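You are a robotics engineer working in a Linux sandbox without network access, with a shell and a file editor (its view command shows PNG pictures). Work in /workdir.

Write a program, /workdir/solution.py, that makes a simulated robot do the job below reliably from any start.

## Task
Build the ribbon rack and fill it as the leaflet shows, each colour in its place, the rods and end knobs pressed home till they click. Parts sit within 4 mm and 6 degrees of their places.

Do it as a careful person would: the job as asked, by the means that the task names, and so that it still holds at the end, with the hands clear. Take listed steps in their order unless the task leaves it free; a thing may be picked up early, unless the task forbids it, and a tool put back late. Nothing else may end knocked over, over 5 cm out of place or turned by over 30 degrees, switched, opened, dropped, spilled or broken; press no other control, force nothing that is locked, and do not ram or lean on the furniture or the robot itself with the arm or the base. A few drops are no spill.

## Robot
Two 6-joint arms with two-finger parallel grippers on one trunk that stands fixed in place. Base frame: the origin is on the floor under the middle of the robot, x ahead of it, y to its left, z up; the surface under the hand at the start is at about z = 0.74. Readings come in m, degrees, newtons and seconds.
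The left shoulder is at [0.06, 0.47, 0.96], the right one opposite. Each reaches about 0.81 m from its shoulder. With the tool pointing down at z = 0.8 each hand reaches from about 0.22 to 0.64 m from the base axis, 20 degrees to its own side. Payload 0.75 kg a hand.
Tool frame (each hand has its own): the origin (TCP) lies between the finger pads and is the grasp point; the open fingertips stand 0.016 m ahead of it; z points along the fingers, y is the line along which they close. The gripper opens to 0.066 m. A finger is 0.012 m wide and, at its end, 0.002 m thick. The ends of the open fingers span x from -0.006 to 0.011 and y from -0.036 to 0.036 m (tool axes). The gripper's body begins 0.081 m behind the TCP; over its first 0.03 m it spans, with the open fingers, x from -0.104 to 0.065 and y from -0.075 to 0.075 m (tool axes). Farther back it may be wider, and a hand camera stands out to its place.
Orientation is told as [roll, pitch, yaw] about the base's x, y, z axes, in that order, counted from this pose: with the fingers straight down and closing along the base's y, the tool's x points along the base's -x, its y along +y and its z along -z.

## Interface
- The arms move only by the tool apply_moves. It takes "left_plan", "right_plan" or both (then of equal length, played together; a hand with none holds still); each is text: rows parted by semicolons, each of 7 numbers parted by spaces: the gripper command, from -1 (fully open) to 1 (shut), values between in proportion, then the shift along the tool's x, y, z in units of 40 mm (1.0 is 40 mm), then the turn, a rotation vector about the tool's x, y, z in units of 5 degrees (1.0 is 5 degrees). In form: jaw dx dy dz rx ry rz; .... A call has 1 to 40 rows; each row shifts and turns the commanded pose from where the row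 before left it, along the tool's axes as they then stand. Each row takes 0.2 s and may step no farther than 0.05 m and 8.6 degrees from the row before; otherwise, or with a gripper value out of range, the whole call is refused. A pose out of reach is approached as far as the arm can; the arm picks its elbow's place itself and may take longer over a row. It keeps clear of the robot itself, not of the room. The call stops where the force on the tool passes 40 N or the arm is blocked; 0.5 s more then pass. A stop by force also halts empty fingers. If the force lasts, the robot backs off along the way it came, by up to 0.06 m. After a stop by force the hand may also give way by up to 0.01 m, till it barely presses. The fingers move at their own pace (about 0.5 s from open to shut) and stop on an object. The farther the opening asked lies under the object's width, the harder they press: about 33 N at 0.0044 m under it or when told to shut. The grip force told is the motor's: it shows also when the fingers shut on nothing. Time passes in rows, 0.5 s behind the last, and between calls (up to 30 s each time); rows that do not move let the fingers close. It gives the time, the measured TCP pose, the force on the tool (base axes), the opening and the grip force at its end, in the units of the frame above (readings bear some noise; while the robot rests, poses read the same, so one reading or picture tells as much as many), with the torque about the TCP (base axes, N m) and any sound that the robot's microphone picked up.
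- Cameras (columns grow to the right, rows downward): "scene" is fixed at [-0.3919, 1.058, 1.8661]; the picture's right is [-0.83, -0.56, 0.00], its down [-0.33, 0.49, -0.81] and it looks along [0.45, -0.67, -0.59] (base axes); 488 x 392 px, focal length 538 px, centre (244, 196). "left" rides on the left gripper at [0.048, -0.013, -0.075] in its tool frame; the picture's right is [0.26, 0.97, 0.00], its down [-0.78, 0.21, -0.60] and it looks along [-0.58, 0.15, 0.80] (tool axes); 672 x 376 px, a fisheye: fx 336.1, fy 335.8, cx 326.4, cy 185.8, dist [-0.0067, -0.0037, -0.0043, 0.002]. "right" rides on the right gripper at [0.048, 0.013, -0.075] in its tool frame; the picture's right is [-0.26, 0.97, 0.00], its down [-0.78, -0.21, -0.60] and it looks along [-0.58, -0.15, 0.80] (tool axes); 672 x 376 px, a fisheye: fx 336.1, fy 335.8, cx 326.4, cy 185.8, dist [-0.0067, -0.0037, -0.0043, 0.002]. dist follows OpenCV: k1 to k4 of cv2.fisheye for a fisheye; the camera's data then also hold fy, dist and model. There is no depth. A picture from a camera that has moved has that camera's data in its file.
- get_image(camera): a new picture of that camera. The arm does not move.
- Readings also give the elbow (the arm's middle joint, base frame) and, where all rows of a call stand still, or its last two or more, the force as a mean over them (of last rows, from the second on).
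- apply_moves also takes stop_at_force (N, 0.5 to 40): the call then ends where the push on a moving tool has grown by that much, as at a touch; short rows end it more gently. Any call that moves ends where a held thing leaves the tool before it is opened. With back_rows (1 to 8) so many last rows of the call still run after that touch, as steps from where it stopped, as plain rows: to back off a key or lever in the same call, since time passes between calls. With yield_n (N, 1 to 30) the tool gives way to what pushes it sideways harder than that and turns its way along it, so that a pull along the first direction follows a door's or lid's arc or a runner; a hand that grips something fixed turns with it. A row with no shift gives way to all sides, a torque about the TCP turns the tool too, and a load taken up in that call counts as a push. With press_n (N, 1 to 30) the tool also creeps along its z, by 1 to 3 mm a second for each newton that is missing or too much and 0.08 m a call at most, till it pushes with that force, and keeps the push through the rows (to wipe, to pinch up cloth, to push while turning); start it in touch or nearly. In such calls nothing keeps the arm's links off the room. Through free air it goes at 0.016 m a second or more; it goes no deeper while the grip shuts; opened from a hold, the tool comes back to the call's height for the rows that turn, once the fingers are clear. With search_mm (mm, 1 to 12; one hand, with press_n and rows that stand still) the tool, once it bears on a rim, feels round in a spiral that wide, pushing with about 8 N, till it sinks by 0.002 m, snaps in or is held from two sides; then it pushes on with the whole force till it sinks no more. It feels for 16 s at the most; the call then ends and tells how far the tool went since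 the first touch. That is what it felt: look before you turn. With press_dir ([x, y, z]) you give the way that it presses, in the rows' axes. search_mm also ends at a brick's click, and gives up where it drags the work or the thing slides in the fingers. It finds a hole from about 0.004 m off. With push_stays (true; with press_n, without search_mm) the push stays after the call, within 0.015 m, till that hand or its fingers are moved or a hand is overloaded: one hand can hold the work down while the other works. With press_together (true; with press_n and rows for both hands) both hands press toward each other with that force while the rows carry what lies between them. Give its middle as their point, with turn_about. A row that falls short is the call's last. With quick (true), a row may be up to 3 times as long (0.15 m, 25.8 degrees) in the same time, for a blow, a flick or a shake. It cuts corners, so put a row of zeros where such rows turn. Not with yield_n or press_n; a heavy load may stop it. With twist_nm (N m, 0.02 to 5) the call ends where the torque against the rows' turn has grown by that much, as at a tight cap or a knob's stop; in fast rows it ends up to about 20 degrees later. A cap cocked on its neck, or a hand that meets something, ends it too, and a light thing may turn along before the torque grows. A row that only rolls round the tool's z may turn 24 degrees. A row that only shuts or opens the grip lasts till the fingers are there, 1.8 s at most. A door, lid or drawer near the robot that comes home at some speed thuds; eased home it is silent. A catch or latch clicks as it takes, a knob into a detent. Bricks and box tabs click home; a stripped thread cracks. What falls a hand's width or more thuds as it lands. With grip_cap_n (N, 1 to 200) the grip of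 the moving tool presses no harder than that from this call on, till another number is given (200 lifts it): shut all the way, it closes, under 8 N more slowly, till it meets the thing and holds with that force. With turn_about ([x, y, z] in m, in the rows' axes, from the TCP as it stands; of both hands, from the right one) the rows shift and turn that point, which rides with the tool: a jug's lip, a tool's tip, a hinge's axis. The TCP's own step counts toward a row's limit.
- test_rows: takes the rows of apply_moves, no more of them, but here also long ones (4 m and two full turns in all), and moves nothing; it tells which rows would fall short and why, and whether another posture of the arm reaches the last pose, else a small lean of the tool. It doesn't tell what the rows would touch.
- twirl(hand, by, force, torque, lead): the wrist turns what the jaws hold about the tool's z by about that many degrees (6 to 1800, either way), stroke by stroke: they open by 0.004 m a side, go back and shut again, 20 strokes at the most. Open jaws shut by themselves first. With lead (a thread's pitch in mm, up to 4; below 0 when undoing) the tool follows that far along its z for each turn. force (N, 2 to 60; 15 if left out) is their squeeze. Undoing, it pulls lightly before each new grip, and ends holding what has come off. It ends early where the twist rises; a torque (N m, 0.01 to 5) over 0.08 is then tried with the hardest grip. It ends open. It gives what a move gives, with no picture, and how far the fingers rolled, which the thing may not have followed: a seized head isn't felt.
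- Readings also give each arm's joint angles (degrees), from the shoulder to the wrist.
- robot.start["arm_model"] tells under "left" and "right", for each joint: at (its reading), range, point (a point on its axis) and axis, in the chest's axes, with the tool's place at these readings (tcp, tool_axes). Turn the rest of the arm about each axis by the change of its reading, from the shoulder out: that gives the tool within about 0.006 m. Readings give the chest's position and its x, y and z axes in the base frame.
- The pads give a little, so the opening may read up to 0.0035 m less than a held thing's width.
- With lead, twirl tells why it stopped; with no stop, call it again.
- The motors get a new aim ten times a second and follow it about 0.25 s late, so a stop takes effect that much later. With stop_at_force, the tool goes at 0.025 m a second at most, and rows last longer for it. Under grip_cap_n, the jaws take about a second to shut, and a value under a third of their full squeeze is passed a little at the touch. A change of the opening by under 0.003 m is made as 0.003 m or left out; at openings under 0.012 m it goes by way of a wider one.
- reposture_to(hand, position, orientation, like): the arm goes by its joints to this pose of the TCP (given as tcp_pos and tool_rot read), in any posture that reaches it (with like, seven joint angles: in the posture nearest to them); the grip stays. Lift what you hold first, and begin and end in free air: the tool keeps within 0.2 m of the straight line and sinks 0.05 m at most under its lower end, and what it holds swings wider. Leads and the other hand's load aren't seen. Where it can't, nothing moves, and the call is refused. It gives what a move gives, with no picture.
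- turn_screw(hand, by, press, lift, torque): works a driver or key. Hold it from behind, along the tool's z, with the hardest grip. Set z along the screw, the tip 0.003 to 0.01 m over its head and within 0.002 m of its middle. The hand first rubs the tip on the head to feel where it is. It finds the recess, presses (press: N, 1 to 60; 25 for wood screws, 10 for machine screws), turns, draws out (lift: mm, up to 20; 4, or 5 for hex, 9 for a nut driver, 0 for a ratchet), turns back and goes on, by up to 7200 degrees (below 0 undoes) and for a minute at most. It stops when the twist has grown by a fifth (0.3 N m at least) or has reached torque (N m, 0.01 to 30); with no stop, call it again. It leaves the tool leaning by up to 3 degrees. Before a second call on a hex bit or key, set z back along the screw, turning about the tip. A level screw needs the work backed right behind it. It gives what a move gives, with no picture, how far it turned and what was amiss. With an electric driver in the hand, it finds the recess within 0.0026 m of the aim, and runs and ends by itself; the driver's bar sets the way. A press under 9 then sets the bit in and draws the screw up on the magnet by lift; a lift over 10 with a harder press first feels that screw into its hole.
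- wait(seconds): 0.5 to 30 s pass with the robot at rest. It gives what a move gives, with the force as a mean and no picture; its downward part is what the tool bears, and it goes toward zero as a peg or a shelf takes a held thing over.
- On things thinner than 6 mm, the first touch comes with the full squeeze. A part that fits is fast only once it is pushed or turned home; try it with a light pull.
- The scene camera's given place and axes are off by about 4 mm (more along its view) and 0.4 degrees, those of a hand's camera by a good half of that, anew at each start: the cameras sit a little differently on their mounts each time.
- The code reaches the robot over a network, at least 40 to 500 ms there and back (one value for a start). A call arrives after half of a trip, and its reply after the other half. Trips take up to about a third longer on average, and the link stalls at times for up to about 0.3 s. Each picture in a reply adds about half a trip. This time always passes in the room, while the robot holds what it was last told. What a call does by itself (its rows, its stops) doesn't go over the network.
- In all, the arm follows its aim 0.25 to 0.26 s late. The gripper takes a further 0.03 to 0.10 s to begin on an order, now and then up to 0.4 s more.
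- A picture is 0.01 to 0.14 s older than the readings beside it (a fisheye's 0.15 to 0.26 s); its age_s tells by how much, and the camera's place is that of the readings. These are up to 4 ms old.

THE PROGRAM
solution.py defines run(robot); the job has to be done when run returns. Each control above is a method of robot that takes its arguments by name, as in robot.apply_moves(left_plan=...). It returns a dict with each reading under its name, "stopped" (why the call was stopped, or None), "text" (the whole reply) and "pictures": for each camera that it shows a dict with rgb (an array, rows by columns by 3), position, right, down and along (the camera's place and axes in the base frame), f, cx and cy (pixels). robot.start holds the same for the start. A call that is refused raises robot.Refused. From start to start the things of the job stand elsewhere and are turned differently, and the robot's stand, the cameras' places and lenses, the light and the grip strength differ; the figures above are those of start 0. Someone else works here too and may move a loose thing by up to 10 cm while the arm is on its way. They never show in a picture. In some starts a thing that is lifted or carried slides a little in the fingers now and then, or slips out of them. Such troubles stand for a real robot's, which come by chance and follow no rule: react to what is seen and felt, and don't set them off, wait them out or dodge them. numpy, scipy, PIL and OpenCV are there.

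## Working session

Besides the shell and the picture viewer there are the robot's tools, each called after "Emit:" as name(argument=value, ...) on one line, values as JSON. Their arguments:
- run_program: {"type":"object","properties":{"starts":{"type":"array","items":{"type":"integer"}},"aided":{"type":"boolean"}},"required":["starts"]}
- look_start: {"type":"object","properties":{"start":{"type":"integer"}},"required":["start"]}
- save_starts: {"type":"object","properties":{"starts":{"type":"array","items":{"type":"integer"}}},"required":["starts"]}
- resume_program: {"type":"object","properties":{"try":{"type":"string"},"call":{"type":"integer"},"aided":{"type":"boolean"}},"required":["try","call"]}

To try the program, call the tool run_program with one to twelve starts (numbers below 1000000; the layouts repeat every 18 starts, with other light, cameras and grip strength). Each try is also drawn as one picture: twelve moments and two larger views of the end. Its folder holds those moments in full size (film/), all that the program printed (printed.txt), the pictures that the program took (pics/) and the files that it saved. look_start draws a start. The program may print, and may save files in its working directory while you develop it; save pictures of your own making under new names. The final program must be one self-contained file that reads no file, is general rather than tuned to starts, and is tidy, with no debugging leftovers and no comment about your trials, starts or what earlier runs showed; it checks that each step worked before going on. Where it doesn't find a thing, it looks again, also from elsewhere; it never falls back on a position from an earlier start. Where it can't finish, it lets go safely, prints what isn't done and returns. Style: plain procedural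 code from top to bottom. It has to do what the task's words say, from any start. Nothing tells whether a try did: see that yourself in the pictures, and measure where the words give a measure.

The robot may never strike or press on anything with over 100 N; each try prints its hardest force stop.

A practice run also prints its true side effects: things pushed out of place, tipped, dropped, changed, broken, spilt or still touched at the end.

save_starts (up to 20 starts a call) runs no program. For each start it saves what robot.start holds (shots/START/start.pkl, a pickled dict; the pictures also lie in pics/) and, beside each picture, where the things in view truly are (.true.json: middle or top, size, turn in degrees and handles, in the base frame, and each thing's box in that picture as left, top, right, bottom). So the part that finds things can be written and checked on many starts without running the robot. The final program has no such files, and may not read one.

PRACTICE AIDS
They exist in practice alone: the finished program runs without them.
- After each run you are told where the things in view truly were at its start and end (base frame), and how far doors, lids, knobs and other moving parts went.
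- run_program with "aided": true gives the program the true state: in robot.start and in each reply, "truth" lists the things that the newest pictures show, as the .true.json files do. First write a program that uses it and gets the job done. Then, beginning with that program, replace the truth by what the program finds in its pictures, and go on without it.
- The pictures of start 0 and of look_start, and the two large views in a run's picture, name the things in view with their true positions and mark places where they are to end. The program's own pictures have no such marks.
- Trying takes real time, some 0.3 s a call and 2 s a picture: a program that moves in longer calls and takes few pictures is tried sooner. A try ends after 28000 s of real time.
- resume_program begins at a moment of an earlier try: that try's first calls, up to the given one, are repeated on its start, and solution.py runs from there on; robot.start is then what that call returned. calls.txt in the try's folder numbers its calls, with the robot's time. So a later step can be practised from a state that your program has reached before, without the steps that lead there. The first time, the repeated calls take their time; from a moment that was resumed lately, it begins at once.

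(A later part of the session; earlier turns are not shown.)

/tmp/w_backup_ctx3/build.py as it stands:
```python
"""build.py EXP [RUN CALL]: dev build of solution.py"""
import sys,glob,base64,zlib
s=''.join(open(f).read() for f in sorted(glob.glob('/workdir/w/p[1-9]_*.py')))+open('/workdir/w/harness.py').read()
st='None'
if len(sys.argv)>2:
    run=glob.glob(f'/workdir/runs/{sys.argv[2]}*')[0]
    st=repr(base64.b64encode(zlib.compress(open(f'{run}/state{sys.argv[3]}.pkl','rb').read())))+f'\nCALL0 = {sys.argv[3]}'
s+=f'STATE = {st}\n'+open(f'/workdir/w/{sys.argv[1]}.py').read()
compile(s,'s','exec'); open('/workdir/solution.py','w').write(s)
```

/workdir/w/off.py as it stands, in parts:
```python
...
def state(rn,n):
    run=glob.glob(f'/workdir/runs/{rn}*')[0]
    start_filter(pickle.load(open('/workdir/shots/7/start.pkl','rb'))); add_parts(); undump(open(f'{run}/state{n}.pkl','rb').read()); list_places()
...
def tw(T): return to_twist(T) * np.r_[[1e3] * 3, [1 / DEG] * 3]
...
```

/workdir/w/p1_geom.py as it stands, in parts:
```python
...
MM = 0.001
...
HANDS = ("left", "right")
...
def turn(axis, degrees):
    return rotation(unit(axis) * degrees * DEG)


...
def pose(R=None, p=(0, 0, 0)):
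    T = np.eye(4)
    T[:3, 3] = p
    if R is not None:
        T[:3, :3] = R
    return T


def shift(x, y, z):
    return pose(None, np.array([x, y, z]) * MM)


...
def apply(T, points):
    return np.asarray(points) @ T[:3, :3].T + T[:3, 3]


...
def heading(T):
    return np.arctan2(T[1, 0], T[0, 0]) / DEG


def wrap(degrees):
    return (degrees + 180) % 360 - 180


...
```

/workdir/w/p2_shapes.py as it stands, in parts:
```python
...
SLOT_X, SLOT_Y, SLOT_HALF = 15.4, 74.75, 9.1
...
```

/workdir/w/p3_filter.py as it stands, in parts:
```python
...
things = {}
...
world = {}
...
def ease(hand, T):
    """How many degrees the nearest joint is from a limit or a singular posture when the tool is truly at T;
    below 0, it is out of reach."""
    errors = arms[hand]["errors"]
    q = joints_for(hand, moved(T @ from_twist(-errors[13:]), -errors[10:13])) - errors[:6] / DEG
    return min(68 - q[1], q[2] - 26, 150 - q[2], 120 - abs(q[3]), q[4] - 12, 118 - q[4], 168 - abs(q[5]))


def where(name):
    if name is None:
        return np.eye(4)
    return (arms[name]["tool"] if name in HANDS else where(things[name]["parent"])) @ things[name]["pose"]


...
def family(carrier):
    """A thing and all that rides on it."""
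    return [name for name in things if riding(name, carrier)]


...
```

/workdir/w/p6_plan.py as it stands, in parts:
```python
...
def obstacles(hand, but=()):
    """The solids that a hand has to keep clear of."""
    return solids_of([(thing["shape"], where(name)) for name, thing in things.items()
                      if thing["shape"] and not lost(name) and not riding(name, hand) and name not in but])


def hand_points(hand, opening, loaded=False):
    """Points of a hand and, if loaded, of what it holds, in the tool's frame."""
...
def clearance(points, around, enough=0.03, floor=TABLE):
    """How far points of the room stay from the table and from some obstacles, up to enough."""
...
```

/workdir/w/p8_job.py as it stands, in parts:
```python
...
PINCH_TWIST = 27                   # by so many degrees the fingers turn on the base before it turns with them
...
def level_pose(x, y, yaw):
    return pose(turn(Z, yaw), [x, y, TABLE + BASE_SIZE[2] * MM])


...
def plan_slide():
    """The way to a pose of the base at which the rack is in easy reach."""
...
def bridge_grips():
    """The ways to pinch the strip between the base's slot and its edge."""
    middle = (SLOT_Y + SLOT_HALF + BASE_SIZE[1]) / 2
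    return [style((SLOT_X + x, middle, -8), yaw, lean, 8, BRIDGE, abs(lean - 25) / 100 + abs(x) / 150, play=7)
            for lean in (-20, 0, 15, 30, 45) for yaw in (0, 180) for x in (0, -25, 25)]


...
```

```bash
cd /workdir/w; cat p6_plan.py; cat off.py; cat harness.py; cat build.py
```

```text
# ---------------------------------------------------------------- free space

def depths(solid, points):
    """About how far points, in a solid's frame, lie outside it."""
    if "planes" in solid:
        return (points @ solid["planes"].T - solid["offsets"]).max(1)
    along = (points - solid["start"]) @ solid["axis"]
    across = np.linalg.norm(points - solid["start"] - np.outer(along, solid["axis"]), axis=1)
    return np.maximum(across - solid["radius"], np.maximum(-along, along - solid["length"]))


def skin(form):
    """Points spread over a shape's surface."""
    if "skin" not in form:
        found = []
        for solid in form["solids"]:
            cell, corners = np.clip(solid["reach"] / 6, 4 * MM, 14 * MM), solid["corners"]
            parts = np.linspace(0, 1, int(2 * solid["reach"] / cell) + 2)[:, None, None, None]
            points = np.vstack([corners, (corners[:, None] * parts + corners * (1 - parts)).reshape(-1, 3)])
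            points = points[depths(solid, points) > -MM]
            found.append(points[np.unique((points / cell).round(), axis=0, return_index=True)[1]])
        form["skin"] = np.vstack(found)
    return form["skin"]


def solids_of(parts):
    """The solids of some shapes at their poses, each with the room's pose in its frame; their middles and reaches."""
    found = [(solid, inverse(T), apply(T, solid["centre"])) for form, T in parts for solid in form["solids"]]
    return found, np.array([middle for _, _, middle in found]), np.array([solid["reach"] for solid, _, _ in found])


def obstacles(hand, but=()):
    """The solids that a hand has to keep clear of."""
    return solids_of([(thing["shape"], where(name)) for name, thing in things.items()
                      if thing["shape"] and not lost(name) and not riding(name, hand) and name not in but])


def hand_points(hand, opening, loaded=False):
    """Points of a hand and, if loaded, of what it holds, in the tool's frame."""
    points = [skin(things[hand]["shape"])]
    points += [skin(things[f"{hand} finger {side}"]["shape"]) + Y * side * opening / 2 for side in (-1, 1)]
    points += [apply(thing["pose"], skin(thing["shape"])) for name, thing in things.items()
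               if loaded and thing["parent"] == hand and not name.startswith(hand)]
    return np.vstack(points)


def clearance(points, around, enough=0.03, floor=TABLE):
    """How far points of the room stay from the table and from some obstacles, up to enough."""
    solids, middles, reaches = around
    least = min(enough, points[:, 2].min() - floor)
    outside = np.maximum(np.maximum(points.min(0) - middles, middles - points.max(0)), 0)
    for k in np.flatnonzero(np.linalg.norm(outside, axis=1) < reaches + enough):
        least = min(least, depths(solids[k][0], apply(solids[k][1], points)).min())
    return least


def arm_gap(hand, T, other_tool):
    """The distance between the middle lines of the two forearms and wrists, with the tools at these poses."""
    lines, parts = [], np.linspace(0, 1, 8)[:, None]
    for one, P in ((hand, T), (OTHER[hand], other_tool)):
        elbow, wrist = links(one, joints_for(one, P))[1][2:4]
        lines.append(np.vstack([wrist + (end - wrist) * parts for end in (elbow, apply(P, -0.08 * Z))]))
    return np.linalg.norm(lines[0][:, None] - lines[1], axis=2).min()


def raised(hand, T, height):
    """A pose lifted to a height, and drawn toward the shoulder where the arm needs that."""
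    T = moved(T, Z * max(0, height - T[2, 3]))
    inward = unit((shoulder(hand) - T[:3, 3]) * [1, 1, 0])
    return next((P for P in (moved(T, inward * k * 0.01) for k in range(20)) if ease(hand, P) > 2), T)


def route(hand, T, opening):
    """The lowest path to a pose that keeps well clear of everything."""
    here, around = where(hand), obstacles(hand)
    points, best = hand_points(hand, opening, True), None
    away = []
    if not held_by(hand) and clearance(apply(here, points), around) < 6 * MM:
        away = [P for P in line(here, here @ shift(0, 0, -35), 18) if ease(hand, P) > -4]
        here = away[-1] if away else here
    wanted = min([0.02] + [clearance(apply(P, points), around) - 2 * MM for P in (here, T)])
    gap = min([0.165] + [arm_gap(hand, P, where(OTHER[hand])) - 5 * MM for P in (here, T)])
    for height in (0, 0.86, 0.91, 0.96, 1.01, 1.06)[3 * any(map(lost, HOLDERS)):]:
        over = [raised(hand, P, height) if P[2, 3] < height else P for P in (here, T)]
        path = sweep(hand, *over)
        path = line(here, over[0], 35) * (over[0] is not here) + path + line(over[1], T, 35) * (over[1] is not T)
        checks = [blend(A, B, part) for A, B in zip([here] + path, path) for part in (0.5, 1)]
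        spare = min(clearance(apply(P, points), around) - min(0.02, wanted + 0.15 * min(apart(P, here)[0], apart(P, T)[0]))
                    for P in checks)
        spare = min([spare] + [(arm_gap(hand, P, where(OTHER[hand])) - gap) / 2 for P in path])
        if best is None or spare > best[0]:
            best = spare, path
        if spare >= 0:
            break
    return away + best[1]


def travel(goals, openings=None):
    """Takes hands to their goals through free space."""
    openings = openings or {}
    drive({hand: route(hand, T, max(arms[hand]["gap"], openings.get(hand, 0))) for hand, T in goals.items()}, openings)
    for hand, T in goals.items():
        if apart(where(hand), T)[0] > 0.03:
            raise Trouble(f"the {hand} hand has not got where it should")


def make_room(hand):
    """Takes a hand up to its own side."""
    T = tool_pose([0.3, -0.36 * SIDE[hand], 1.03], 20 * SIDE[hand], 10)
    if apart(where(hand), T)[0] > 0.03:
        travel({hand: T})


def clear_way(hand, T):
    """Takes the other hand away if it is near the way to a pose."""
    if min(arm_gap(hand, P, where(OTHER[hand])) for P in sweep(hand, where(hand), T)[1:] + [T]) < 0.2:
        make_room(OTHER[hand])


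def gaze(target, distance, azimuth, slant):
    """The tool's pose at which its camera has a target in the clear part of its picture."""
    R = tool_pose(target, azimuth, slant - 27)
    return R @ pose(None, -turn(Y, -27) @ Z * distance) @ shift(-48, 0, 75)


def bearing(hand, point):
    """The direction in which a point lies from a hand's shoulder."""
    way = point - shoulder(hand)
    return np.arctan2(way[1], way[0]) / DEG


def hand_solids(hand, G, opening):
    """A hand's solids as obstacles, with its tool at G."""
    parts = [(things[hand]["shape"], G)]
    parts += [(things[f"{hand} finger {side}"]["shape"], G @ pose(None, Y * side * opening / 2)) for side in (-1, 1)]
    return solids_of(parts)


def in_the_way(eye, target, around):
    """Whether an obstacle stands between an eye and a point, some way short of that point."""
    ray, length = unit(target - eye)[None], np.linalg.norm(target - eye) - 0.035
    return any(crosses(solid, apply(T, eye), ray @ T[:3, :3].T, np.array([length]))[0] for solid, T, _ in around[0])


def plan_gaze(hand, target, distance, azimuth, slant, other_tools=()):
    """A pose with a clear view of a target, near to the wanted one. other_tools: where the other hand will be."""
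    other = OTHER[hand]
    groups = [obstacles(hand, [name for name in things if other_tools and riding(name, other)])]
    groups += [hand_solids(other, T, OPEN) for T in other_tools]
    points, best = hand_points(hand, arms[hand]["gap"], True), (0, None)
    for cost, further, swung, tilted in sorted((further / 0.5 + abs(swung) / 200 + abs(tilted) / 120, further, swung, tilted)
                                               for further in (0, 0.05, 0.11) for swung in range(-90, 91, 15)
                                               for tilted in (-30, -15, 0, 12)):
        T = gaze(target, distance + further, azimuth + swung, slant + tilted)
        worth = min(ease(hand, T) / 15, 1) * np.exp(-cost)
        if worth > best[0]:
            worth *= min([(clearance(apply(T, points), group, 0.05) - 0.02) / 0.03 for group in groups]
                         + [(arm_gap(hand, T, P) - 0.16) / 0.05 for P in other_tools])
        if worth > best[0]:
            worth *= 0.3 if any(in_the_way(apply(T, [0.048, 0, -0.075]), target, group) for group in groups) else 1
            best = max(best, (worth, T), key=lambda option: option[0])
    if best[1] is None:
        raise Trouble(f"the {hand} hand finds no place to look from")
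    return best[1]
import sys,pickle,time,os; os.environ['OPENBLAS_NUM_THREADS']='1'; sys.path.insert(0,'/workdir/w')
from mont import mont
import glob
exec(compile(''.join(open(f).read() for f in sorted(glob.glob('/workdir/w/p[1-9]_*.py'))),'core','exec'))
np.set_printoptions(precision=2,suppress=True,linewidth=170)
def overlay(view,sc=2,text=''):
    im=cv2.resize(np.clip(view['image'][:,:,::-1],0,255).astype(np.uint8),None,fx=sc,fy=sc,interpolation=cv2.INTER_CUBIC)
    for m in view['marks'].values():
        for u0,u1,k,g in m:
            cv2.circle(im,(int((u0+.5)*sc*8-4),int((u1+.5)*sc*8-4)),9,((0,255,0) if k!=1 else (255,255,0)) if g else ((0,0,255) if k!=1 else (255,0,255)),-1,cv2.LINE_AA,3)
    im=cv2.rotate(im,cv2.ROTATE_180); cv2.putText(im,text,(5,18),0,0.6,(0,255,255),1); return im
def sup(view): return ' '.join(f"{n.replace('finger','f').replace('spool ','s').replace(' ','')}:{c:.0f}/{s:.2f}" for n,m in view['marks'].items() for c,s in [support(m)])
class Geo:
    """collects edge residuals and solves for offsets of faces"""
    def __init__(s): s.rows=[]; s.cols={}
    def add(s,v,width=6):
        names=[n for n in v['marks'] if seen(v,n)]
        if not names: return
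        e=visible_edges(v,names); eye=v['hand']+' eye'
        off,sc=edge_candidates(v,e,names,np.full(len(e['kind']),float(width)))
        sl=edge_slopes(v,e,[on(eye,n) for n in names])[1][:,:3]*MM
        for i in range(len(sc)):
            n=names[e['thing'][i]]
            if 'finger' in n or sc[i,0]<0.3 or sc[i,1]>0.7*sc[i,0]: continue
            E=things[n]['shape']['edges']; p=e['local'][i]; d=np.linalg.norm(E[:,:3]-p,axis=1); k=d.argmin(); p=p/MM; kind=n.split()[0]; row={}
            def radial():
                if kind=='bar': c=np.array([0,np.sign(p[1])*50,p[2]])
                elif kind=='upright': c=min([np.array([x,p[1],z]) for x,z in ROD_HOLES],key=lambda c:np.linalg.norm(c-p))
                elif kind=='base': c=np.array([BAR_X,BAR_Y+np.sign(p[1]-BAR_Y)*BAR_LEGS,0])
                else: c=np.array([0,p[1],0])
                return c,unit(p-c),np.linalg.norm(p-c)
            if d[k]<1e-7: faces=[E[k,6:9],E[k,9:12]]
            else: faces=[None]
            for j,f in enumerate(faces):
                c,u,r=radial()
                if f is None or (j==1 and abs(abs(f@u)-1)<1e-4 and r<30 and (kind in('rod','knob','spool') or r<6)):
                    row[kind,'r',round(r,1)]=sl[i]@u
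                    if kind in('upright','base'):
                        for a in ((0,2) if kind=='upright' else (0,1)): row[kind,'hole%.0f,%.0f'%(c[0],c[1]),'xyz'[a]]=sl[i][a]
                else:
                    g=f*np.sign(f[abs(f).argmax()]); row[kind,str(g.round(1)+0),round(g@p,1)]=sl[i]@g
            s.rows.append((row,off[i,0]))
    def solve(s,only=None):
        keys=sorted({k for r,_ in s.rows for k in r},key=str); ix={k:i for i,k in enumerate(keys)}
        A=np.zeros((len(s.rows),len(keys))); b=np.array([o for _,o in s.rows])
        for i,(r,_) in enumerate(s.rows):
            for k,x in r.items(): A[i,ix[k]]=x
        x=np.zeros(len(keys))
        for c in (5,3,2,1,.6,.6):
            w=1/(1+((b-A@x)/c)**2)**2; H=A.T@(A*w[:,None])+np.eye(len(keys))*0.3; x=np.linalg.solve(H,A.T@(w*b))
        sd=np.sqrt(np.diag(np.linalg.inv(H))); last=None
        for k,d,e in zip(keys,x,sd):
            if e<0.6 and (not only or k[0] in only):
                if k[0]!=last: print('\n'+k[0],end=': '); last=k[0]
                print(k[1],k[2],'%+.2f'%d,end=' | ')
        print()
import zlib,types
def undump(b):
    T, A, W = pickle.loads(b)
    new = np.concatenate([np.r_[things[n]['at']] for n in T] + [np.r_[arms[h]['at']] for h in A]); old = np.concatenate([np.r_[t.pop('at')] for t in list(T.values()) + list(A.values())])
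    C = np.zeros_like(world['cov']); C[np.ix_(new, new)] = W['cov'][np.ix_(old, old)]; W['cov'] = C
    for n, t in T.items():
        c = t.pop('colour'); things[n].update(t)
        if c and things[n]['shape']: things[n]['shape']['colour'] = c
    for h in A: arms[h].update(A[h])
    world.update(W)
def log(*a): print(*a)
def mark(t): pass
def state(rn,n):
    run=glob.glob(f'/workdir/runs/{rn}*')[0]
    start_filter(pickle.load(open('/workdir/shots/7/start.pkl','rb'))); add_parts(); undump(open(f'{run}/state{n}.pkl','rb').read()); list_places()
_logs={}
def runlog(rn):
    run=glob.glob(f'/workdir/runs/{rn}*')[0]
    if run not in _logs: _logs[run]={e['n']:e for e in pickle.load(open(run+'/log.pkl','rb'))}
    return run,_logs[run]
def load(rn,n):
    "the filter as it was at picture n of a run, and the view"
    run,L=runlog(rn); e=L[n]
    start_filter(pickle.load(open('/workdir/shots/7/start.pkl','rb'))); add_parts(); undump(zlib.decompress(e['state']))
    p=dict(e['picture']); p['rgb']=cv2.imread(f'{run}/v{n:04d}.png')[:,:,::-1]
    return make_view(e['hand'],p)
def tw(T): return to_twist(T) * np.r_[[1e3] * 3, [1 / DEG] * 3]
def nextview(rn,n):
    "a later picture of a run, on the filter as it is"
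    run,L=runlog(rn); e=L[n]; T,A,W=pickle.loads(zlib.decompress(e['state']))
    for h in HANDS: note_pose(h,A[h]['read']); note_gap(h,A[h]['gap'])
    p=dict(e['picture']); p['rgb']=cv2.imread(f'{run}/v{n:04d}.png')[:,:,::-1]
    return make_view(e['hand'],p)


# ---------------------------------------------------------------- dev harness
import pickle, time, traceback, base64, zlib
np.set_printoptions(precision=2, suppress=True, linewidth=200)
LOG, TXT = [], open('log.txt', 'w')
def log(*a): print(*a, file=TXT, flush=True)
def tw(T): return to_twist(T) * np.r_[[1e3] * 3, [1 / DEG] * 3]
def wtw(A, B):
    "B relative to A, in room axes"
    return np.r_[(B[:3, 3] - A[:3, 3]) * 1e3, rotation_vector(B[:3, :3] @ A[:3, :3].T) / DEG]
def sup(view): return ' '.join(f"{n.replace('finger','f').replace('spool ','s').replace(' ','').replace('left','').replace('right','')}:{c:.0f}/{s:.2f}" for n,m in view['marks'].items() for c,s in [support(m)] if 'finger' not in n or s<0.85)
def dump():
    return pickle.dumps(({n: {k: v for k, v in t.items() if k != 'shape'} | {'colour': t['shape'] and t['shape']['colour']} for n, t in things.items()}, arms, {k: v for k, v in world.items() if k not in ('robot', 'reply')}))
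def undump(b):
    T, A, W = pickle.loads(b)
    new = np.concatenate([np.r_[things[n]['at']] for n in T] + [np.r_[arms[h]['at']] for h in A]); old = np.concatenate([np.r_[t.pop('at')] for t in list(T.values()) + list(A.values())])
    C = np.zeros_like(world['cov']); C[np.ix_(new, new)] = W['cov'][np.ix_(old, old)]; W['cov'] = C
    for n, t in T.items():
        c = t.pop('colour'); things[n].update(t)
        if c: things[n]['shape']['colour'] = c
    for h in A: arms[h].update(A[h])
    world.update(W)
class Rec:
    def __init__(s, robot): s.robot = robot; s.start = robot.start; s.Refused = robot.Refused; s.n = CALL0; s.p = 0
    def __getattr__(s, name):
        def f(**kw):
            r = getattr(s.robot, name)(**kw); s.n += 1
            if name == 'get_image':
                p = dict(r['pictures'][kw['camera']]); cv2.imwrite(f'v{s.n:04d}.png', p.pop('rgb')[:, :, ::-1])
                LOG.append(dict(n=s.n, name=name, hand=kw['camera'], picture=p, truth=r.get('truth')))
            else:
                LOG.append(dict(n=s.n, name=name, kw=kw, reply={k: v for k, v in r.items() if k != 'pictures'}, aim={h: arms[h]['aim'] for h in HANDS}, ways={h: arms[h]['ways'] for h in HANDS}))
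                snd = [l for l in r['text'].split('\n') if 'sound' in l.lower() or 'hear' in l.lower()]
                snd += [l for l in r['text'].split('\n') if 'out of reach' in l]
                if snd or r['stopped']: log('  #%d' % s.n, 'STOP' if r['stopped'] else '', r['stopped'] or '', *snd)
            return r
        return f
CALL0 = 0
_make_view, _follow, _drive, _try_poses = make_view, follow, drive, try_poses
def make_view(hand, picture):
    v = _make_view(hand, picture); v['log'] = LOG[-1]; v['log']['state'] = zlib.compress(dump(), 1) if KEEP else None; return v
KEEP = True
def follow(views, names):
    r = _follow(views, names)
    for view in views: view['log']['marks'] = view['marks']; view['log']['names'] = list(names); log('  #%d' % view['log']['n'], view['hand'][0], 'see', sup(view))
    return r
def try_poses(views, name, candidates, cov):
    r = _try_poses(views, name, candidates, cov); view = views[0]; view['log']['marks'] = view['marks']; log('  #%d' % view['log']['n'], view['hand'][0], 'see try', name, len(candidates), tw(where(name)).round(), 'all %d/%.2f' % support(r.get(name, NO_MARKS)), sup(view)); return r
def drive(paths, *a, **k):
    _drive(paths, *a, **k); r = world['reply']
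    for h, p in paths.items():
        log('  #%d' % world['robot'].n, h[0], 't%.0f' % r['clock'], 'n%d' % len(p), 'at', (where(h)[:3, 3] * 1e3).round(0), 'err', wtw(p[-1], where(h)).round(1) if p else '', 'F', r[h + '_wrist_force'], 'gap %.1f' % (r[h + '_finger_gap'] * 1e3), 'g', r[h + '_grip_force'])
def mark(tag):
    n = world['robot'].n; log('==', tag, 'call', n); open(f'state{n}.pkl', 'wb').write(dump())
def run(robot):
    t = time.time(); robot = Rec(robot)
    try:
        start_arms(robot); add_parts()
        if STATES:
            robot.n, STATE = STATES[min(STATES, key=lambda c: abs(c - robot.start['clock']))]
            undump(zlib.decompress(base64.b64decode(STATE))); take_reply(robot.start)
        main()
    except Exception:
        log(traceback.format_exc()); print(traceback.format_exc()[-600:])
    finally:
        mark('end'); pickle.dump(LOG, open('log.pkl', 'wb')); print('calls', robot.n, 'real %.0f' % (time.time() - t))
"""build.py EXP [RUN CALL ...]: dev build of solution.py"""
import sys,glob,base64,zlib,os,pickle
s=''.join(open(f).read() for f in sorted(glob.glob('/workdir/w/p[1-9]_*.py')))+open('/workdir/w/harness.py').read()
states={}
for rn,call in zip(sys.argv[2::2],sys.argv[3::2]):
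    run=glob.glob(f'/workdir/runs/{rn}*')[0]; L={e['n']:e for e in pickle.load(open(run+'/log.pkl','rb'))}; n=int(call)
    b=open(f'{run}/state{call}.pkl','rb').read() if os.path.exists(f'{run}/state{call}.pkl') else zlib.decompress(L[n]['state'])
    while 'reply' not in L[n]: n-=1
    states[L[n]['reply']['clock']]=int(call),base64.b64encode(zlib.compress(b))
s+=f'STATES = {states!r}\n'+open(f'/workdir/w/{sys.argv[1]}.py').read()
compile(s,'s','exec'); open('/workdir/solution.py','w').write(s)
```

```bash
cd /workdir/w; grep -E "==|step|TROUBLE|STOP|GIVEN|slide" ../runs/037_start329/log.txt | head -20; ls ../runs/037_start329 | grep state | head -40; cat p7_grasp.py
```

```text
== surveyed call 21
   slide left 20 of 20 [ -9.  97.   0.   0. 165.   0.]
   slide left 2 of 2 [ 16.  97.   0.   0. 165.   0.]
== based call 52
step left upright merit 0.74 G [ 14.   0.  89.   0. 165.   0.] q [ 10.   8. 123.  -5.  34.  13.]
== held upright call 59
== done upright call 79
step left rod 1 merit 0.45 G [ -0.  -3.   7. 110. 110. -30.] q [   3.   44.   86.   38.   55. -111.]
step right rod 1 merit 0.38 G [   9.  -25.    2.   48. -110. -104.] q [ 39.  20. 101.  90.  47. -51.]
== held rod 1 call 96
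== done rod 1 call 123
step left rod 2 merit 0.87 G [ -0.  -4.  10. 119. 119. -16.] q [ 10.  34. 100.  21.  45. -95.]
step right rod 2 merit 0.65 G [   8.  -25.   -3.   18.  -91. -103.] q [ 38.  20. 103.  96.  50. -24.]
== held rod 2 call 140
== done rod 2 call 166
step left rod 3 merit 0.87 G [  2.  -4.  10. 122. 125. -27.] q [ 10.  32. 104.  21.  52. -93.]
step right rod 3 merit 0.66 G [   8.  -25.   -4.    9.  -84. -102.] q [ 38.  20. 103.  96.  50. -24.]
== held rod 3 call 183
== done rod 3 call 211
step right spool 6 merit 0.87 G [ -0.  -0.   6. 115. 115. -22.] q [ 35.  34. 100. -21.  60. 136.]
state123.pkl
state140.pkl
state166.pkl
state183.pkl
state21.pkl
state211.pkl
state218.pkl
state228.pkl
state235.pkl
state245.pkl
state252.pkl
state262.pkl
state269.pkl
state279.pkl
state286.pkl
state296.pkl
state303.pkl
state314.pkl
state321.pkl
state331.pkl
state338.pkl
state348.pkl
state355.pkl
state367.pkl
state378.pkl
state385.pkl
state395.pkl
state402.pkl
state412.pkl
state419.pkl
state429.pkl
state446.pkl
state491.pkl
state508.pkl
state52.pkl
state534.pkl
state552.pkl
state580.pkl
state59.pkl
state597.pkl


# ---------------------------------------------------------------- grasps
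# A grasp is the tool's pose in a part's frame. A style is a grasp with the part's width there and a cost;
# it stands for all the grasps that the part's symmetries make of it.

ROLLS = [pose(turn(Y, angle)) for angle in range(0, 360, 10)]
RELEASE = 10 * MM      # by so much the fingers open to let go


def style(place, yaw, lean, depth, width, cost, side=np.eye(4), play=17, last=True):
    """place: the point between the pads, in mm; depth: how far that lies ahead of the TCP; last: the part may
    be put in its place by this grasp."""
    G = shift(*place) @ side @ tool_pose((0, 0, 0), yaw, lean) @ shift(-2.5, 0, -depth)
    return {"grasp": G, "width": width * MM, "opening": min(OPEN, (width + play) * MM), "cost": cost + depth / 80, "last": last}


def styles(name):
    """The ways to hold a part, those that put it in its place first, and its symmetries."""
    if name in SPOOLS:
        return ([style((0, 0, 0), 90, lean, depth, 55.4, abs(lean - 15) / 200)
                 for lean, depth in ((0, 1), (12, 1), (22, 1), (22, 6), (45, 11), (60, 11))],
                ROLLS + [R @ pose(turn(X, 180)) for R in ROLLS])
    if name in KNOBS:
        both = [(-1, 20, 8), (-1, 20, 12), (-1, 35, 8), (-1, 35, 13), (-1, 50, 10), (-1, 50, 14)]
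        return ([style((0, y, 0), yaw, lean, depth, 25.6, abs(lean - 35) / 300, last=yaw > 0)
                 for yaw, more in ((90, [(-3, 50, 12), (-2, 62, 13), (-2, 72, 12)]),
                                   (-90, [(-1, 0, 11), (4, 0, 13), (3, 10, 12), (3, 20, 12), (2, 62, 13), (2, 72, 12)]))
                 for y, lean, depth in both + more]
                + [style((0, 0, z), yaw, 0, 11, 17.8, 0.3, play=14, last=False) for yaw in (0, 180) for z in (0, 3)]), ROLLS
    if name in RODS:
        end = ROD_ENDS[RODS.index(name)]
        return ([style((0, -18, 0), 90, lean, depth, 11.4, abs(35 - lean) / 200) for lean, depth in ((20, 8), (35, 9), (50, 11))]
                + [style((0, -4, 0), -90, lean, depth, 21.4, 0, last=False) for lean, depth in ((0, 5), (15, 5), (30, 7), (15, 10))]
                + [style((0, -s, 0), yaw, lean, depth, 11.4, abs(30 - lean) / 200, last=False) for s in (37, end - 37)
                   for yaw in (90, -90) for lean, depth in ((0, 11), (20, 11), (35, 6))]), ROLLS
    if name == "upright":
        return [style((12, 0, 85), 0, lean, 3, 18.8, abs(lean - 25) / 200, play=26)
                for lean in (0, 15, 25, 35, 45)], [np.eye(4)]
    return ([style((0, -56, 0), 90, lean, 8, 13.8, max(0, lean - 20) / 50) for lean in (0, 12, 24, 37)]
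            + [style((0, y, 0), 90, lean, 8, 13.8, 0, last=False) for y, leans in
               ((-56, (-15, 50)), (0, (0, 20, 40)), (56, (-45, -30, -15, 0, 15, 30))) for lean in leans]
            + [style((0, y, 0), yaw, lean, depth, 13.8, depth / 20 - 0.5 + askew / 20, pose(turn(Y, 90 + askew)), play, False)
               for y in (-24, 24) for yaw in (90, -90) for lean in (-35, -20, 0, 20, 40)
               for depth, play, askew in ((11, 12, 0), (14.5, 9, 0), (14, 11, 18))]
            + [style((0, y, 0), 90, lean, 11, 13.8, 0, pose(turn(Y, 180)), last=False) for y in (0, 18) for lean in (0, 20, 35)]
            ), [np.eye(4), pose(turn(Z, 180))]


def merit(hand, T, points, around):
    """From below 0 (not possible) to 1: how well a tool pose, and the way to it along the fingers, suits a hand."""
    eased = ease(hand, T)
    if eased > 0:
        eased = min(eased, ease(hand, T @ shift(0, 0, -50)) + 5)
    if eased <= 0:
        return -1
    clear = min(clearance(apply(T @ shift(0, 0, -back), points), around, 0.012) + back * 0.1 * MM for back in (0, 20, 45))
    roots = clearance(apply(T, points[points[:, 2] < -0.03]), around)
    return min(eased / 30, 1) ** 0.5 * np.clip(min((clear - 0.5 * MM) / (4 * MM), (roots - 4 * MM) / (12 * MM)), -1, 1)


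def grasp_options(hand, name, poses, ways, play=OPEN):
    """For each of some styles, with the part at the first of some poses and the fingers open by no more than
    some play: its merit and its best grasp. The part passes through the other poses."""
    T, before = poses[0], {key: things[name][key] for key in ("parent", "pose")}
    things[name].update(parent=None, pose=T)
    around, beside = (obstacles(hand, family(OTHER[hand]) + but) for but in ([], [name]))
    things[name].update(before)
    options, symmetries = [], styles(name)[1]
    for way in ways:
        points, shut = (hand_points(hand, gap) for gap in (min(way["opening"], way["width"] + play), way["width"]))
        best = -1, way["grasp"]
        for G in sorted((S @ way["grasp"] for S in symmetries), key=lambda G: (T @ G)[2, 2]):
            most = np.exp(-way["cost"] - 0.4 * (1 + (T @ G)[2, 2]))
            if most > best[0] and (T @ G)[2, 2] < -0.2:
                worth = min(merit(hand, T @ G, points, around), clearance(apply(T @ G, shut), beside, 4 * MM) / (4 * MM) + 0.1)
                if most * worth > best[0]:
                    worth = min([worth] + [2 * merit(hand, P @ G, shut, beside) for P in poses[1:]])
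                    best = max(best, (most * worth, G), key=lambda option: option[0])
        options.append(dict(way, merit=best[0], grasp=best[1]))
    return options


def wrist_of(G):
    return G[:3, 3] - G[:3, 2] * HAND_LENGTH


def meeting(grasps):
    """The best pose in the air for a part that both hands hold by these grasps, and its merit."""
    across = unit(wrist_of(grasps["right"]) - wrist_of(grasps["left"]))
    normal = unit(np.cross(grasps["left"][:3, 2] + grasps["right"][:3, 2], across))
    own = np.column_stack([np.cross(across, normal), across, normal])
    level = np.column_stack([-Z, -Y, np.cross(Z, Y)])
    poses = [pose(turn(Y, -ahead) @ turn(Z, yaw) @ turn(X, bank) @ level @ own.T, [x, 0, 0.99])
             for x in (0.33, 0.39) for ahead in (0, 25) for yaw in (-30, 0, 30) for bank in (-15, 15)]
    merits = [min(ease(hand, T @ G @ shift(0, 0, -back)) for hand, G in grasps.items() for back in (0, 70)) for T in poses]
    return poses[int(np.argmax(merits))], max(merits) / 30


def plan_passing(name, giver, starts, ends, least):
    """The best way, if better than least, to pass a part from one of some grasps to one of some others."""
    taker, up, best = OTHER[giver], pose(None, 2 * Z), (least, None)
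    for a in sorted(starts, key=lambda way: -way["merit"]):
        around = hand_solids(giver, up @ a["grasp"], a["width"] + 0.008)
        for b in sorted(ends, key=lambda way: -way["merit"]):
            points = hand_points(taker, b["opening"])
            most = 0.6 * min(a["merit"], b["merit"]) + 0.05 * (a["merit"] + b["merit"])
            for G in (S @ b["grasp"] for S in styles(name)[1][::2 if name != "bar" else 1]):
                if (most <= best[0] or min(a["merit"], b["merit"]) <= 0 or G[:3, 2] @ a["grasp"][:3, 2] < -0.5
                        or np.linalg.norm(wrist_of(G) - wrist_of(a["grasp"])) < 0.19):
                    continue
                clear = clearance(apply(up @ G, points), around)
                bodies = clearance(apply(up @ G, points[points[:, 2] < -0.04]), around, 0.05)
                worth = most * min(1, clear / (5 * MM), (bodies - 0.01) / 0.03)
                if worth > best[0]:
                    T, room = meeting({giver: a["grasp"], taker: G})
                    if worth * min(room, 1) > best[0]:
                        best = worth * min(room, 1), [(giver, a, a["grasp"], None), (taker, dict(b, grasp=G), b["grasp"], T)]
    return best


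def plan_carry(name, goals, hands, start=None):
    """How to get a part, from where it is or from a start, to its goals in one of these hands: a list of steps,
    each a hand, a style with the grasp to take, the grasp as it is counted from then on, and the pose at which
    the part is passed over. Also gives whether these steps get that far; if not, they only change the hold."""
    ways, holder = styles(name)[0], things[name]["parent"] if start is None else None
    ends = {hand: grasp_options(hand, name, goals, [way for way in ways if way["last"]], RELEASE) for hand in hands}
    if holder in HANDS:
        gap = arms[holder]["gap"]
        held = {"grasp": on(name, holder), "width": gap, "opening": min(OPEN, gap + RELEASE), "cost": 0, "merit": 1}
        starts = {holder: [held], OTHER[holder]: []}
        direct = [(holder, held, grasp_options(holder, name, goals, [held])[0])] * (holder in hands)
    else:
        starts = {hand: grasp_options(hand, name, [where(name) if start is None else start], ways) for hand in HANDS}
        direct = [(hand, a, b) for hand in hands for a, b in zip(starts[hand], ends[hand])]
    best = max([(0.02, None)] + [(min(a["merit"], b["merit"]), [(hand, a, b["grasp"], None)]) for hand, a, b in direct],
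               key=lambda plan: plan[0])
    for taker in hands if best[0] < 0.3 else ():
        best = max(best, plan_passing(name, OTHER[taker], starts[OTHER[taker]], ends[taker], best[0]), key=lambda plan: plan[0])
    if best[1]:
        return best[1], True
    if holder in HANDS:
        best = plan_passing(name, holder, [held], [dict(way, merit=np.exp(-way["cost"])) for way in ways], 0.02)
    else:
        best = max([best] + [(a["merit"], [(hand, a, a["grasp"], None)]) for hand in HANDS for a in starts[hand]],
                   key=lambda plan: plan[0])
    return best[1] or [], False


def resting_poses(hand):
    """Free poses on the table at which a hand can leave what it holds, the best first."""
    name, around = held_by(hand), obstacles(hand, family(OTHER[hand]))
    G, points, own = on(name, hand), hand_points(hand, arms[hand]["gap"] + RELEASE), skin(things[name]["shape"])
    spots = [world["middle"] + [x, y, 0] for x in np.arange(-0.13, 0.14, 0.04) for y in np.arange(-0.52, 0.53, 0.04)]
    spots = [spot for spot in spots if clearance(spot[None] + Z * 4 * MM, around, 0.05, 0) > 0.035]
    options = []
    for rest, _ in rests(name):
        rest = min((rest @ S for S in styles(name)[1]), key=lambda T: (T @ G)[2, 2])
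        for yaw in range(0, 360, 45):
            poses = [pose(turn(Z, yaw), spot) @ rest for spot in spots]
            worths = [min(merit(hand, T @ G, points, around), clearance(apply(T, own), around, 0.03, 0) / 0.03) for T in poses]
            options.append((max(worths), poses[int(np.argmax(worths))]))
    return [T for worth, T in sorted(options, key=lambda option: -option[0]) if worth > 0.15]


def plan_brace(spot, other_tool):
    """The left tool's pose on the upright at which its shut fingertips bear on the back, at or near a spot.
    other_tool: where the right hand will be."""
    U, points = where("upright"), hand_points("left", 0)
    around = obstacles("left", family("right") + ["upright"])
    other = hand_solids("right", other_tool, arms["right"]["gap"])
    plate, roots, best = things["upright"]["shape"]["solids"][0], points[points[:, 2] < -0.03], (0, None)
    for lower in (0, 0.02, 0.04, 0.06):
        for yaw in range(-135, -29, 15):
            for lean in (45, 55, 65, 75):
                T = tool_pose((0, 0, 0), yaw, lean)
                turned = apply(T, points)
                tip = turned[np.argmin(turned[:, 1] + 9 * (points[:, 2] < 0.01))]
                T = moved(T, np.array([spot[0], UPRIGHT_HALF * MM, spot[2] - lower]) - tip)
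                most = np.exp(-abs(yaw + 90) / 300 - lower / 0.04)
                if most > best[0] and spot[2] - lower > 0.025:
                    worth = min(merit("left", U @ T, points, around), depths(plate, apply(T, roots)).min() / 0.02,
                                (clearance(apply(U @ T, roots), other, 0.06) - 0.01) / 0.03)
                    best = max(best, (most * worth, T), key=lambda option: option[0])
    if best[1] is None:
        raise Trouble("the left hand cannot get behind the upright")
    return best[1]
```

```bash
cd /workdir/w; cat > t61.py <<'E'
from off import *
state('037_start329',21)
print('middle',world['middle'],'base',tw(where('base')), heading(where('base')))
for n in ('mat','tray','bar'): print(n,where(n)[:3,3],heading(where(n)))
def opts(path,verbose=True):
    options, around = [], obstacles("base", family("left") + family("right"))
    yawed = np.cumsum([wrap(heading(B) - heading(A)) for A, B in zip([where("base")] + path, path)])
    for hand in HANDS:
        for way in bridge_grips():
            G, points = way["grasp"], hand_points(hand, way["opening"])
            tools = [B @ pose(turn(Z, np.clip(yaw, -PINCH_TWIST, PINCH_TWIST)) @ G[:3, :3], G[:3, 3]) for B, yaw in zip(path, yawed)]
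            eases = np.minimum.accumulate([min(ease(hand, where("base") @ G @ shift(0, 0, -back)) for back in (0, 30))]
                                          + [min(ease(hand, T), ease(hand, B @ G)) for B, T in zip(path, tools)])
            count = 0
            while count < len(path) and eases[count + 1] > 8 and clearance(apply(tools[count], points), around) > 4 * MM:
                count += 1
            options.append((count + min(eases[count], 20) / 5 - 4 * way["cost"], count, hand, way,eases[1],clearance(apply(tools[0], points), around)))
    options.sort(key=lambda o:-o[0])
    if verbose:
        for o in options[:12]: print(round(o[0],1),o[1],o[2],tw(o[3]['grasp']).round(),'ease %.0f clear %.1f'%(o[4],o[5]*1e3))
    return options
things['base']['pose']=level_pose(0.445,-0.03,-82)
path=plan_slide(); print(len(path), tw(path[-1]), apply(where('base'),np.array([SLOT_X,SLOT_Y,0])*MM))
o=opts(path)
E
python3 t61.py; sed -n 1,148p p1_geom.py | grep -n "def ease" ; grep -n "def ease" -A22 p3_filter.py; grep -n "stand" p*.py
```

```text
middle [0.41 0.   0.74] base [388.96  -6.83 768.    -0.02  -0.05 -79.27] -79.26665491931585
mat [0.42 0.42 0.74] -0.06759177335720166
tray [ 0.42 -0.32  0.74] 2.5248103464295535
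bar [0.26 0.22 0.78] 161.7758073490213
26 [374.73 -47.91 768.     0.     0.   -10.  ] [ 0.52 -0.03  0.77]
-0.8 0 left [-13.  97.  -1.   0. 135.   0.] ease 6 clear 9.6
-1.1 0 left [ 12.  97.  -1.   0. 135.   0.] ease 1 clear 9.6
-1.3 0 left [-11.  97.   0.   0. 150.   0.] ease -0 clear 9.8
-2.1 0 right [ 44.  97.  -1. 166.  -0. -69.] ease -1 clear -7.3
-2.3 0 right [ 19.  97.  -1. 166.  -0. -69.] ease -5 clear -4.3
-2.4 0 right [ 42.  97.   0. 174.  -0. -47.] ease -6 clear 4.1
-3.2 0 left [ 37.  97.  -1.   0. 135.   0.] ease -7 clear 9.6
-3.3 0 left [ 14.  97.   0.   0. 150.   0.] ease -14 clear 9.8
-3.3 0 left [ 17.  97.   0. 174.  -0. -47.] ease -14 clear 7.1
-3.4 0 right [ 17.  97.   0. 174.  -0. -47.] ease -14 clear 7.1
-3.4 0 right [ 14.  97.   0.   0. 150.   0.] ease -14 clear 9.8
-3.5 0 left [ 15.  97.   0. 178.  -0. -23.] ease -14 clear 10.8
68:def ease(hand, T):
69-    """How many degrees the nearest joint is from a limit or a singular posture when the tool is truly at T;
70-    below 0, it is out of reach."""
71-    errors = arms[hand]["errors"]
72-    q = joints_for(hand, moved(T @ from_twist(-errors[13:]), -errors[10:13])) - errors[:6] / DEG
73-    return min(68 - q[1], q[2] - 26, 150 - q[2], 120 - abs(q[3]), q[4] - 12, 118 - q[4], 168 - abs(q[5]))
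74-
75-
76-def where(name):
77-    if name is None:
78-        return np.eye(4)
79-    return (arms[name]["tool"] if name in HANDS else where(things[name]["parent"])) @ things[name]["pose"]
80-
81-
82-def on(parent, name):
83-    """A thing's pose in another thing's frame."""
84-    return inverse(where(parent)) @ where(name)
85-
86-
87-def riding(name, carrier):
88-    return name is not None and (name == carrier or riding(things[name]["parent"], carrier))
89-
90-
p2_shapes.py:161:def stand_shape():
p2_shapes.py:162:    """The room that the leaflet's stand takes, from the middle between the mat and the tray."""
p2_shapes.py:167:    """The slab on which the robot's arms stand."""
p3_filter.py:298:    background), the spacing that they stand for and the edge's rounding."""
p4_find.py:171:                       ("stand", stand_shape())):
p4_find.py:205:    around = obstacles(name, ["mat", "tray", "stand"] + family("left") + family("right"))
p6_plan.py:142:    """Whether an obstacle stands between an eye and a point, some way short of that point."""
p7_grasp.py:5:# it stands for all the grasps that the part's symmetries make of it.
p8_job.py:35:    put("stand", None, pose(None, world["middle"]), spread(0, 0))
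p8_job.py:44:    """Lets both hands find the base, which tells how the arms stand to each other, be it some mm otherwise
```

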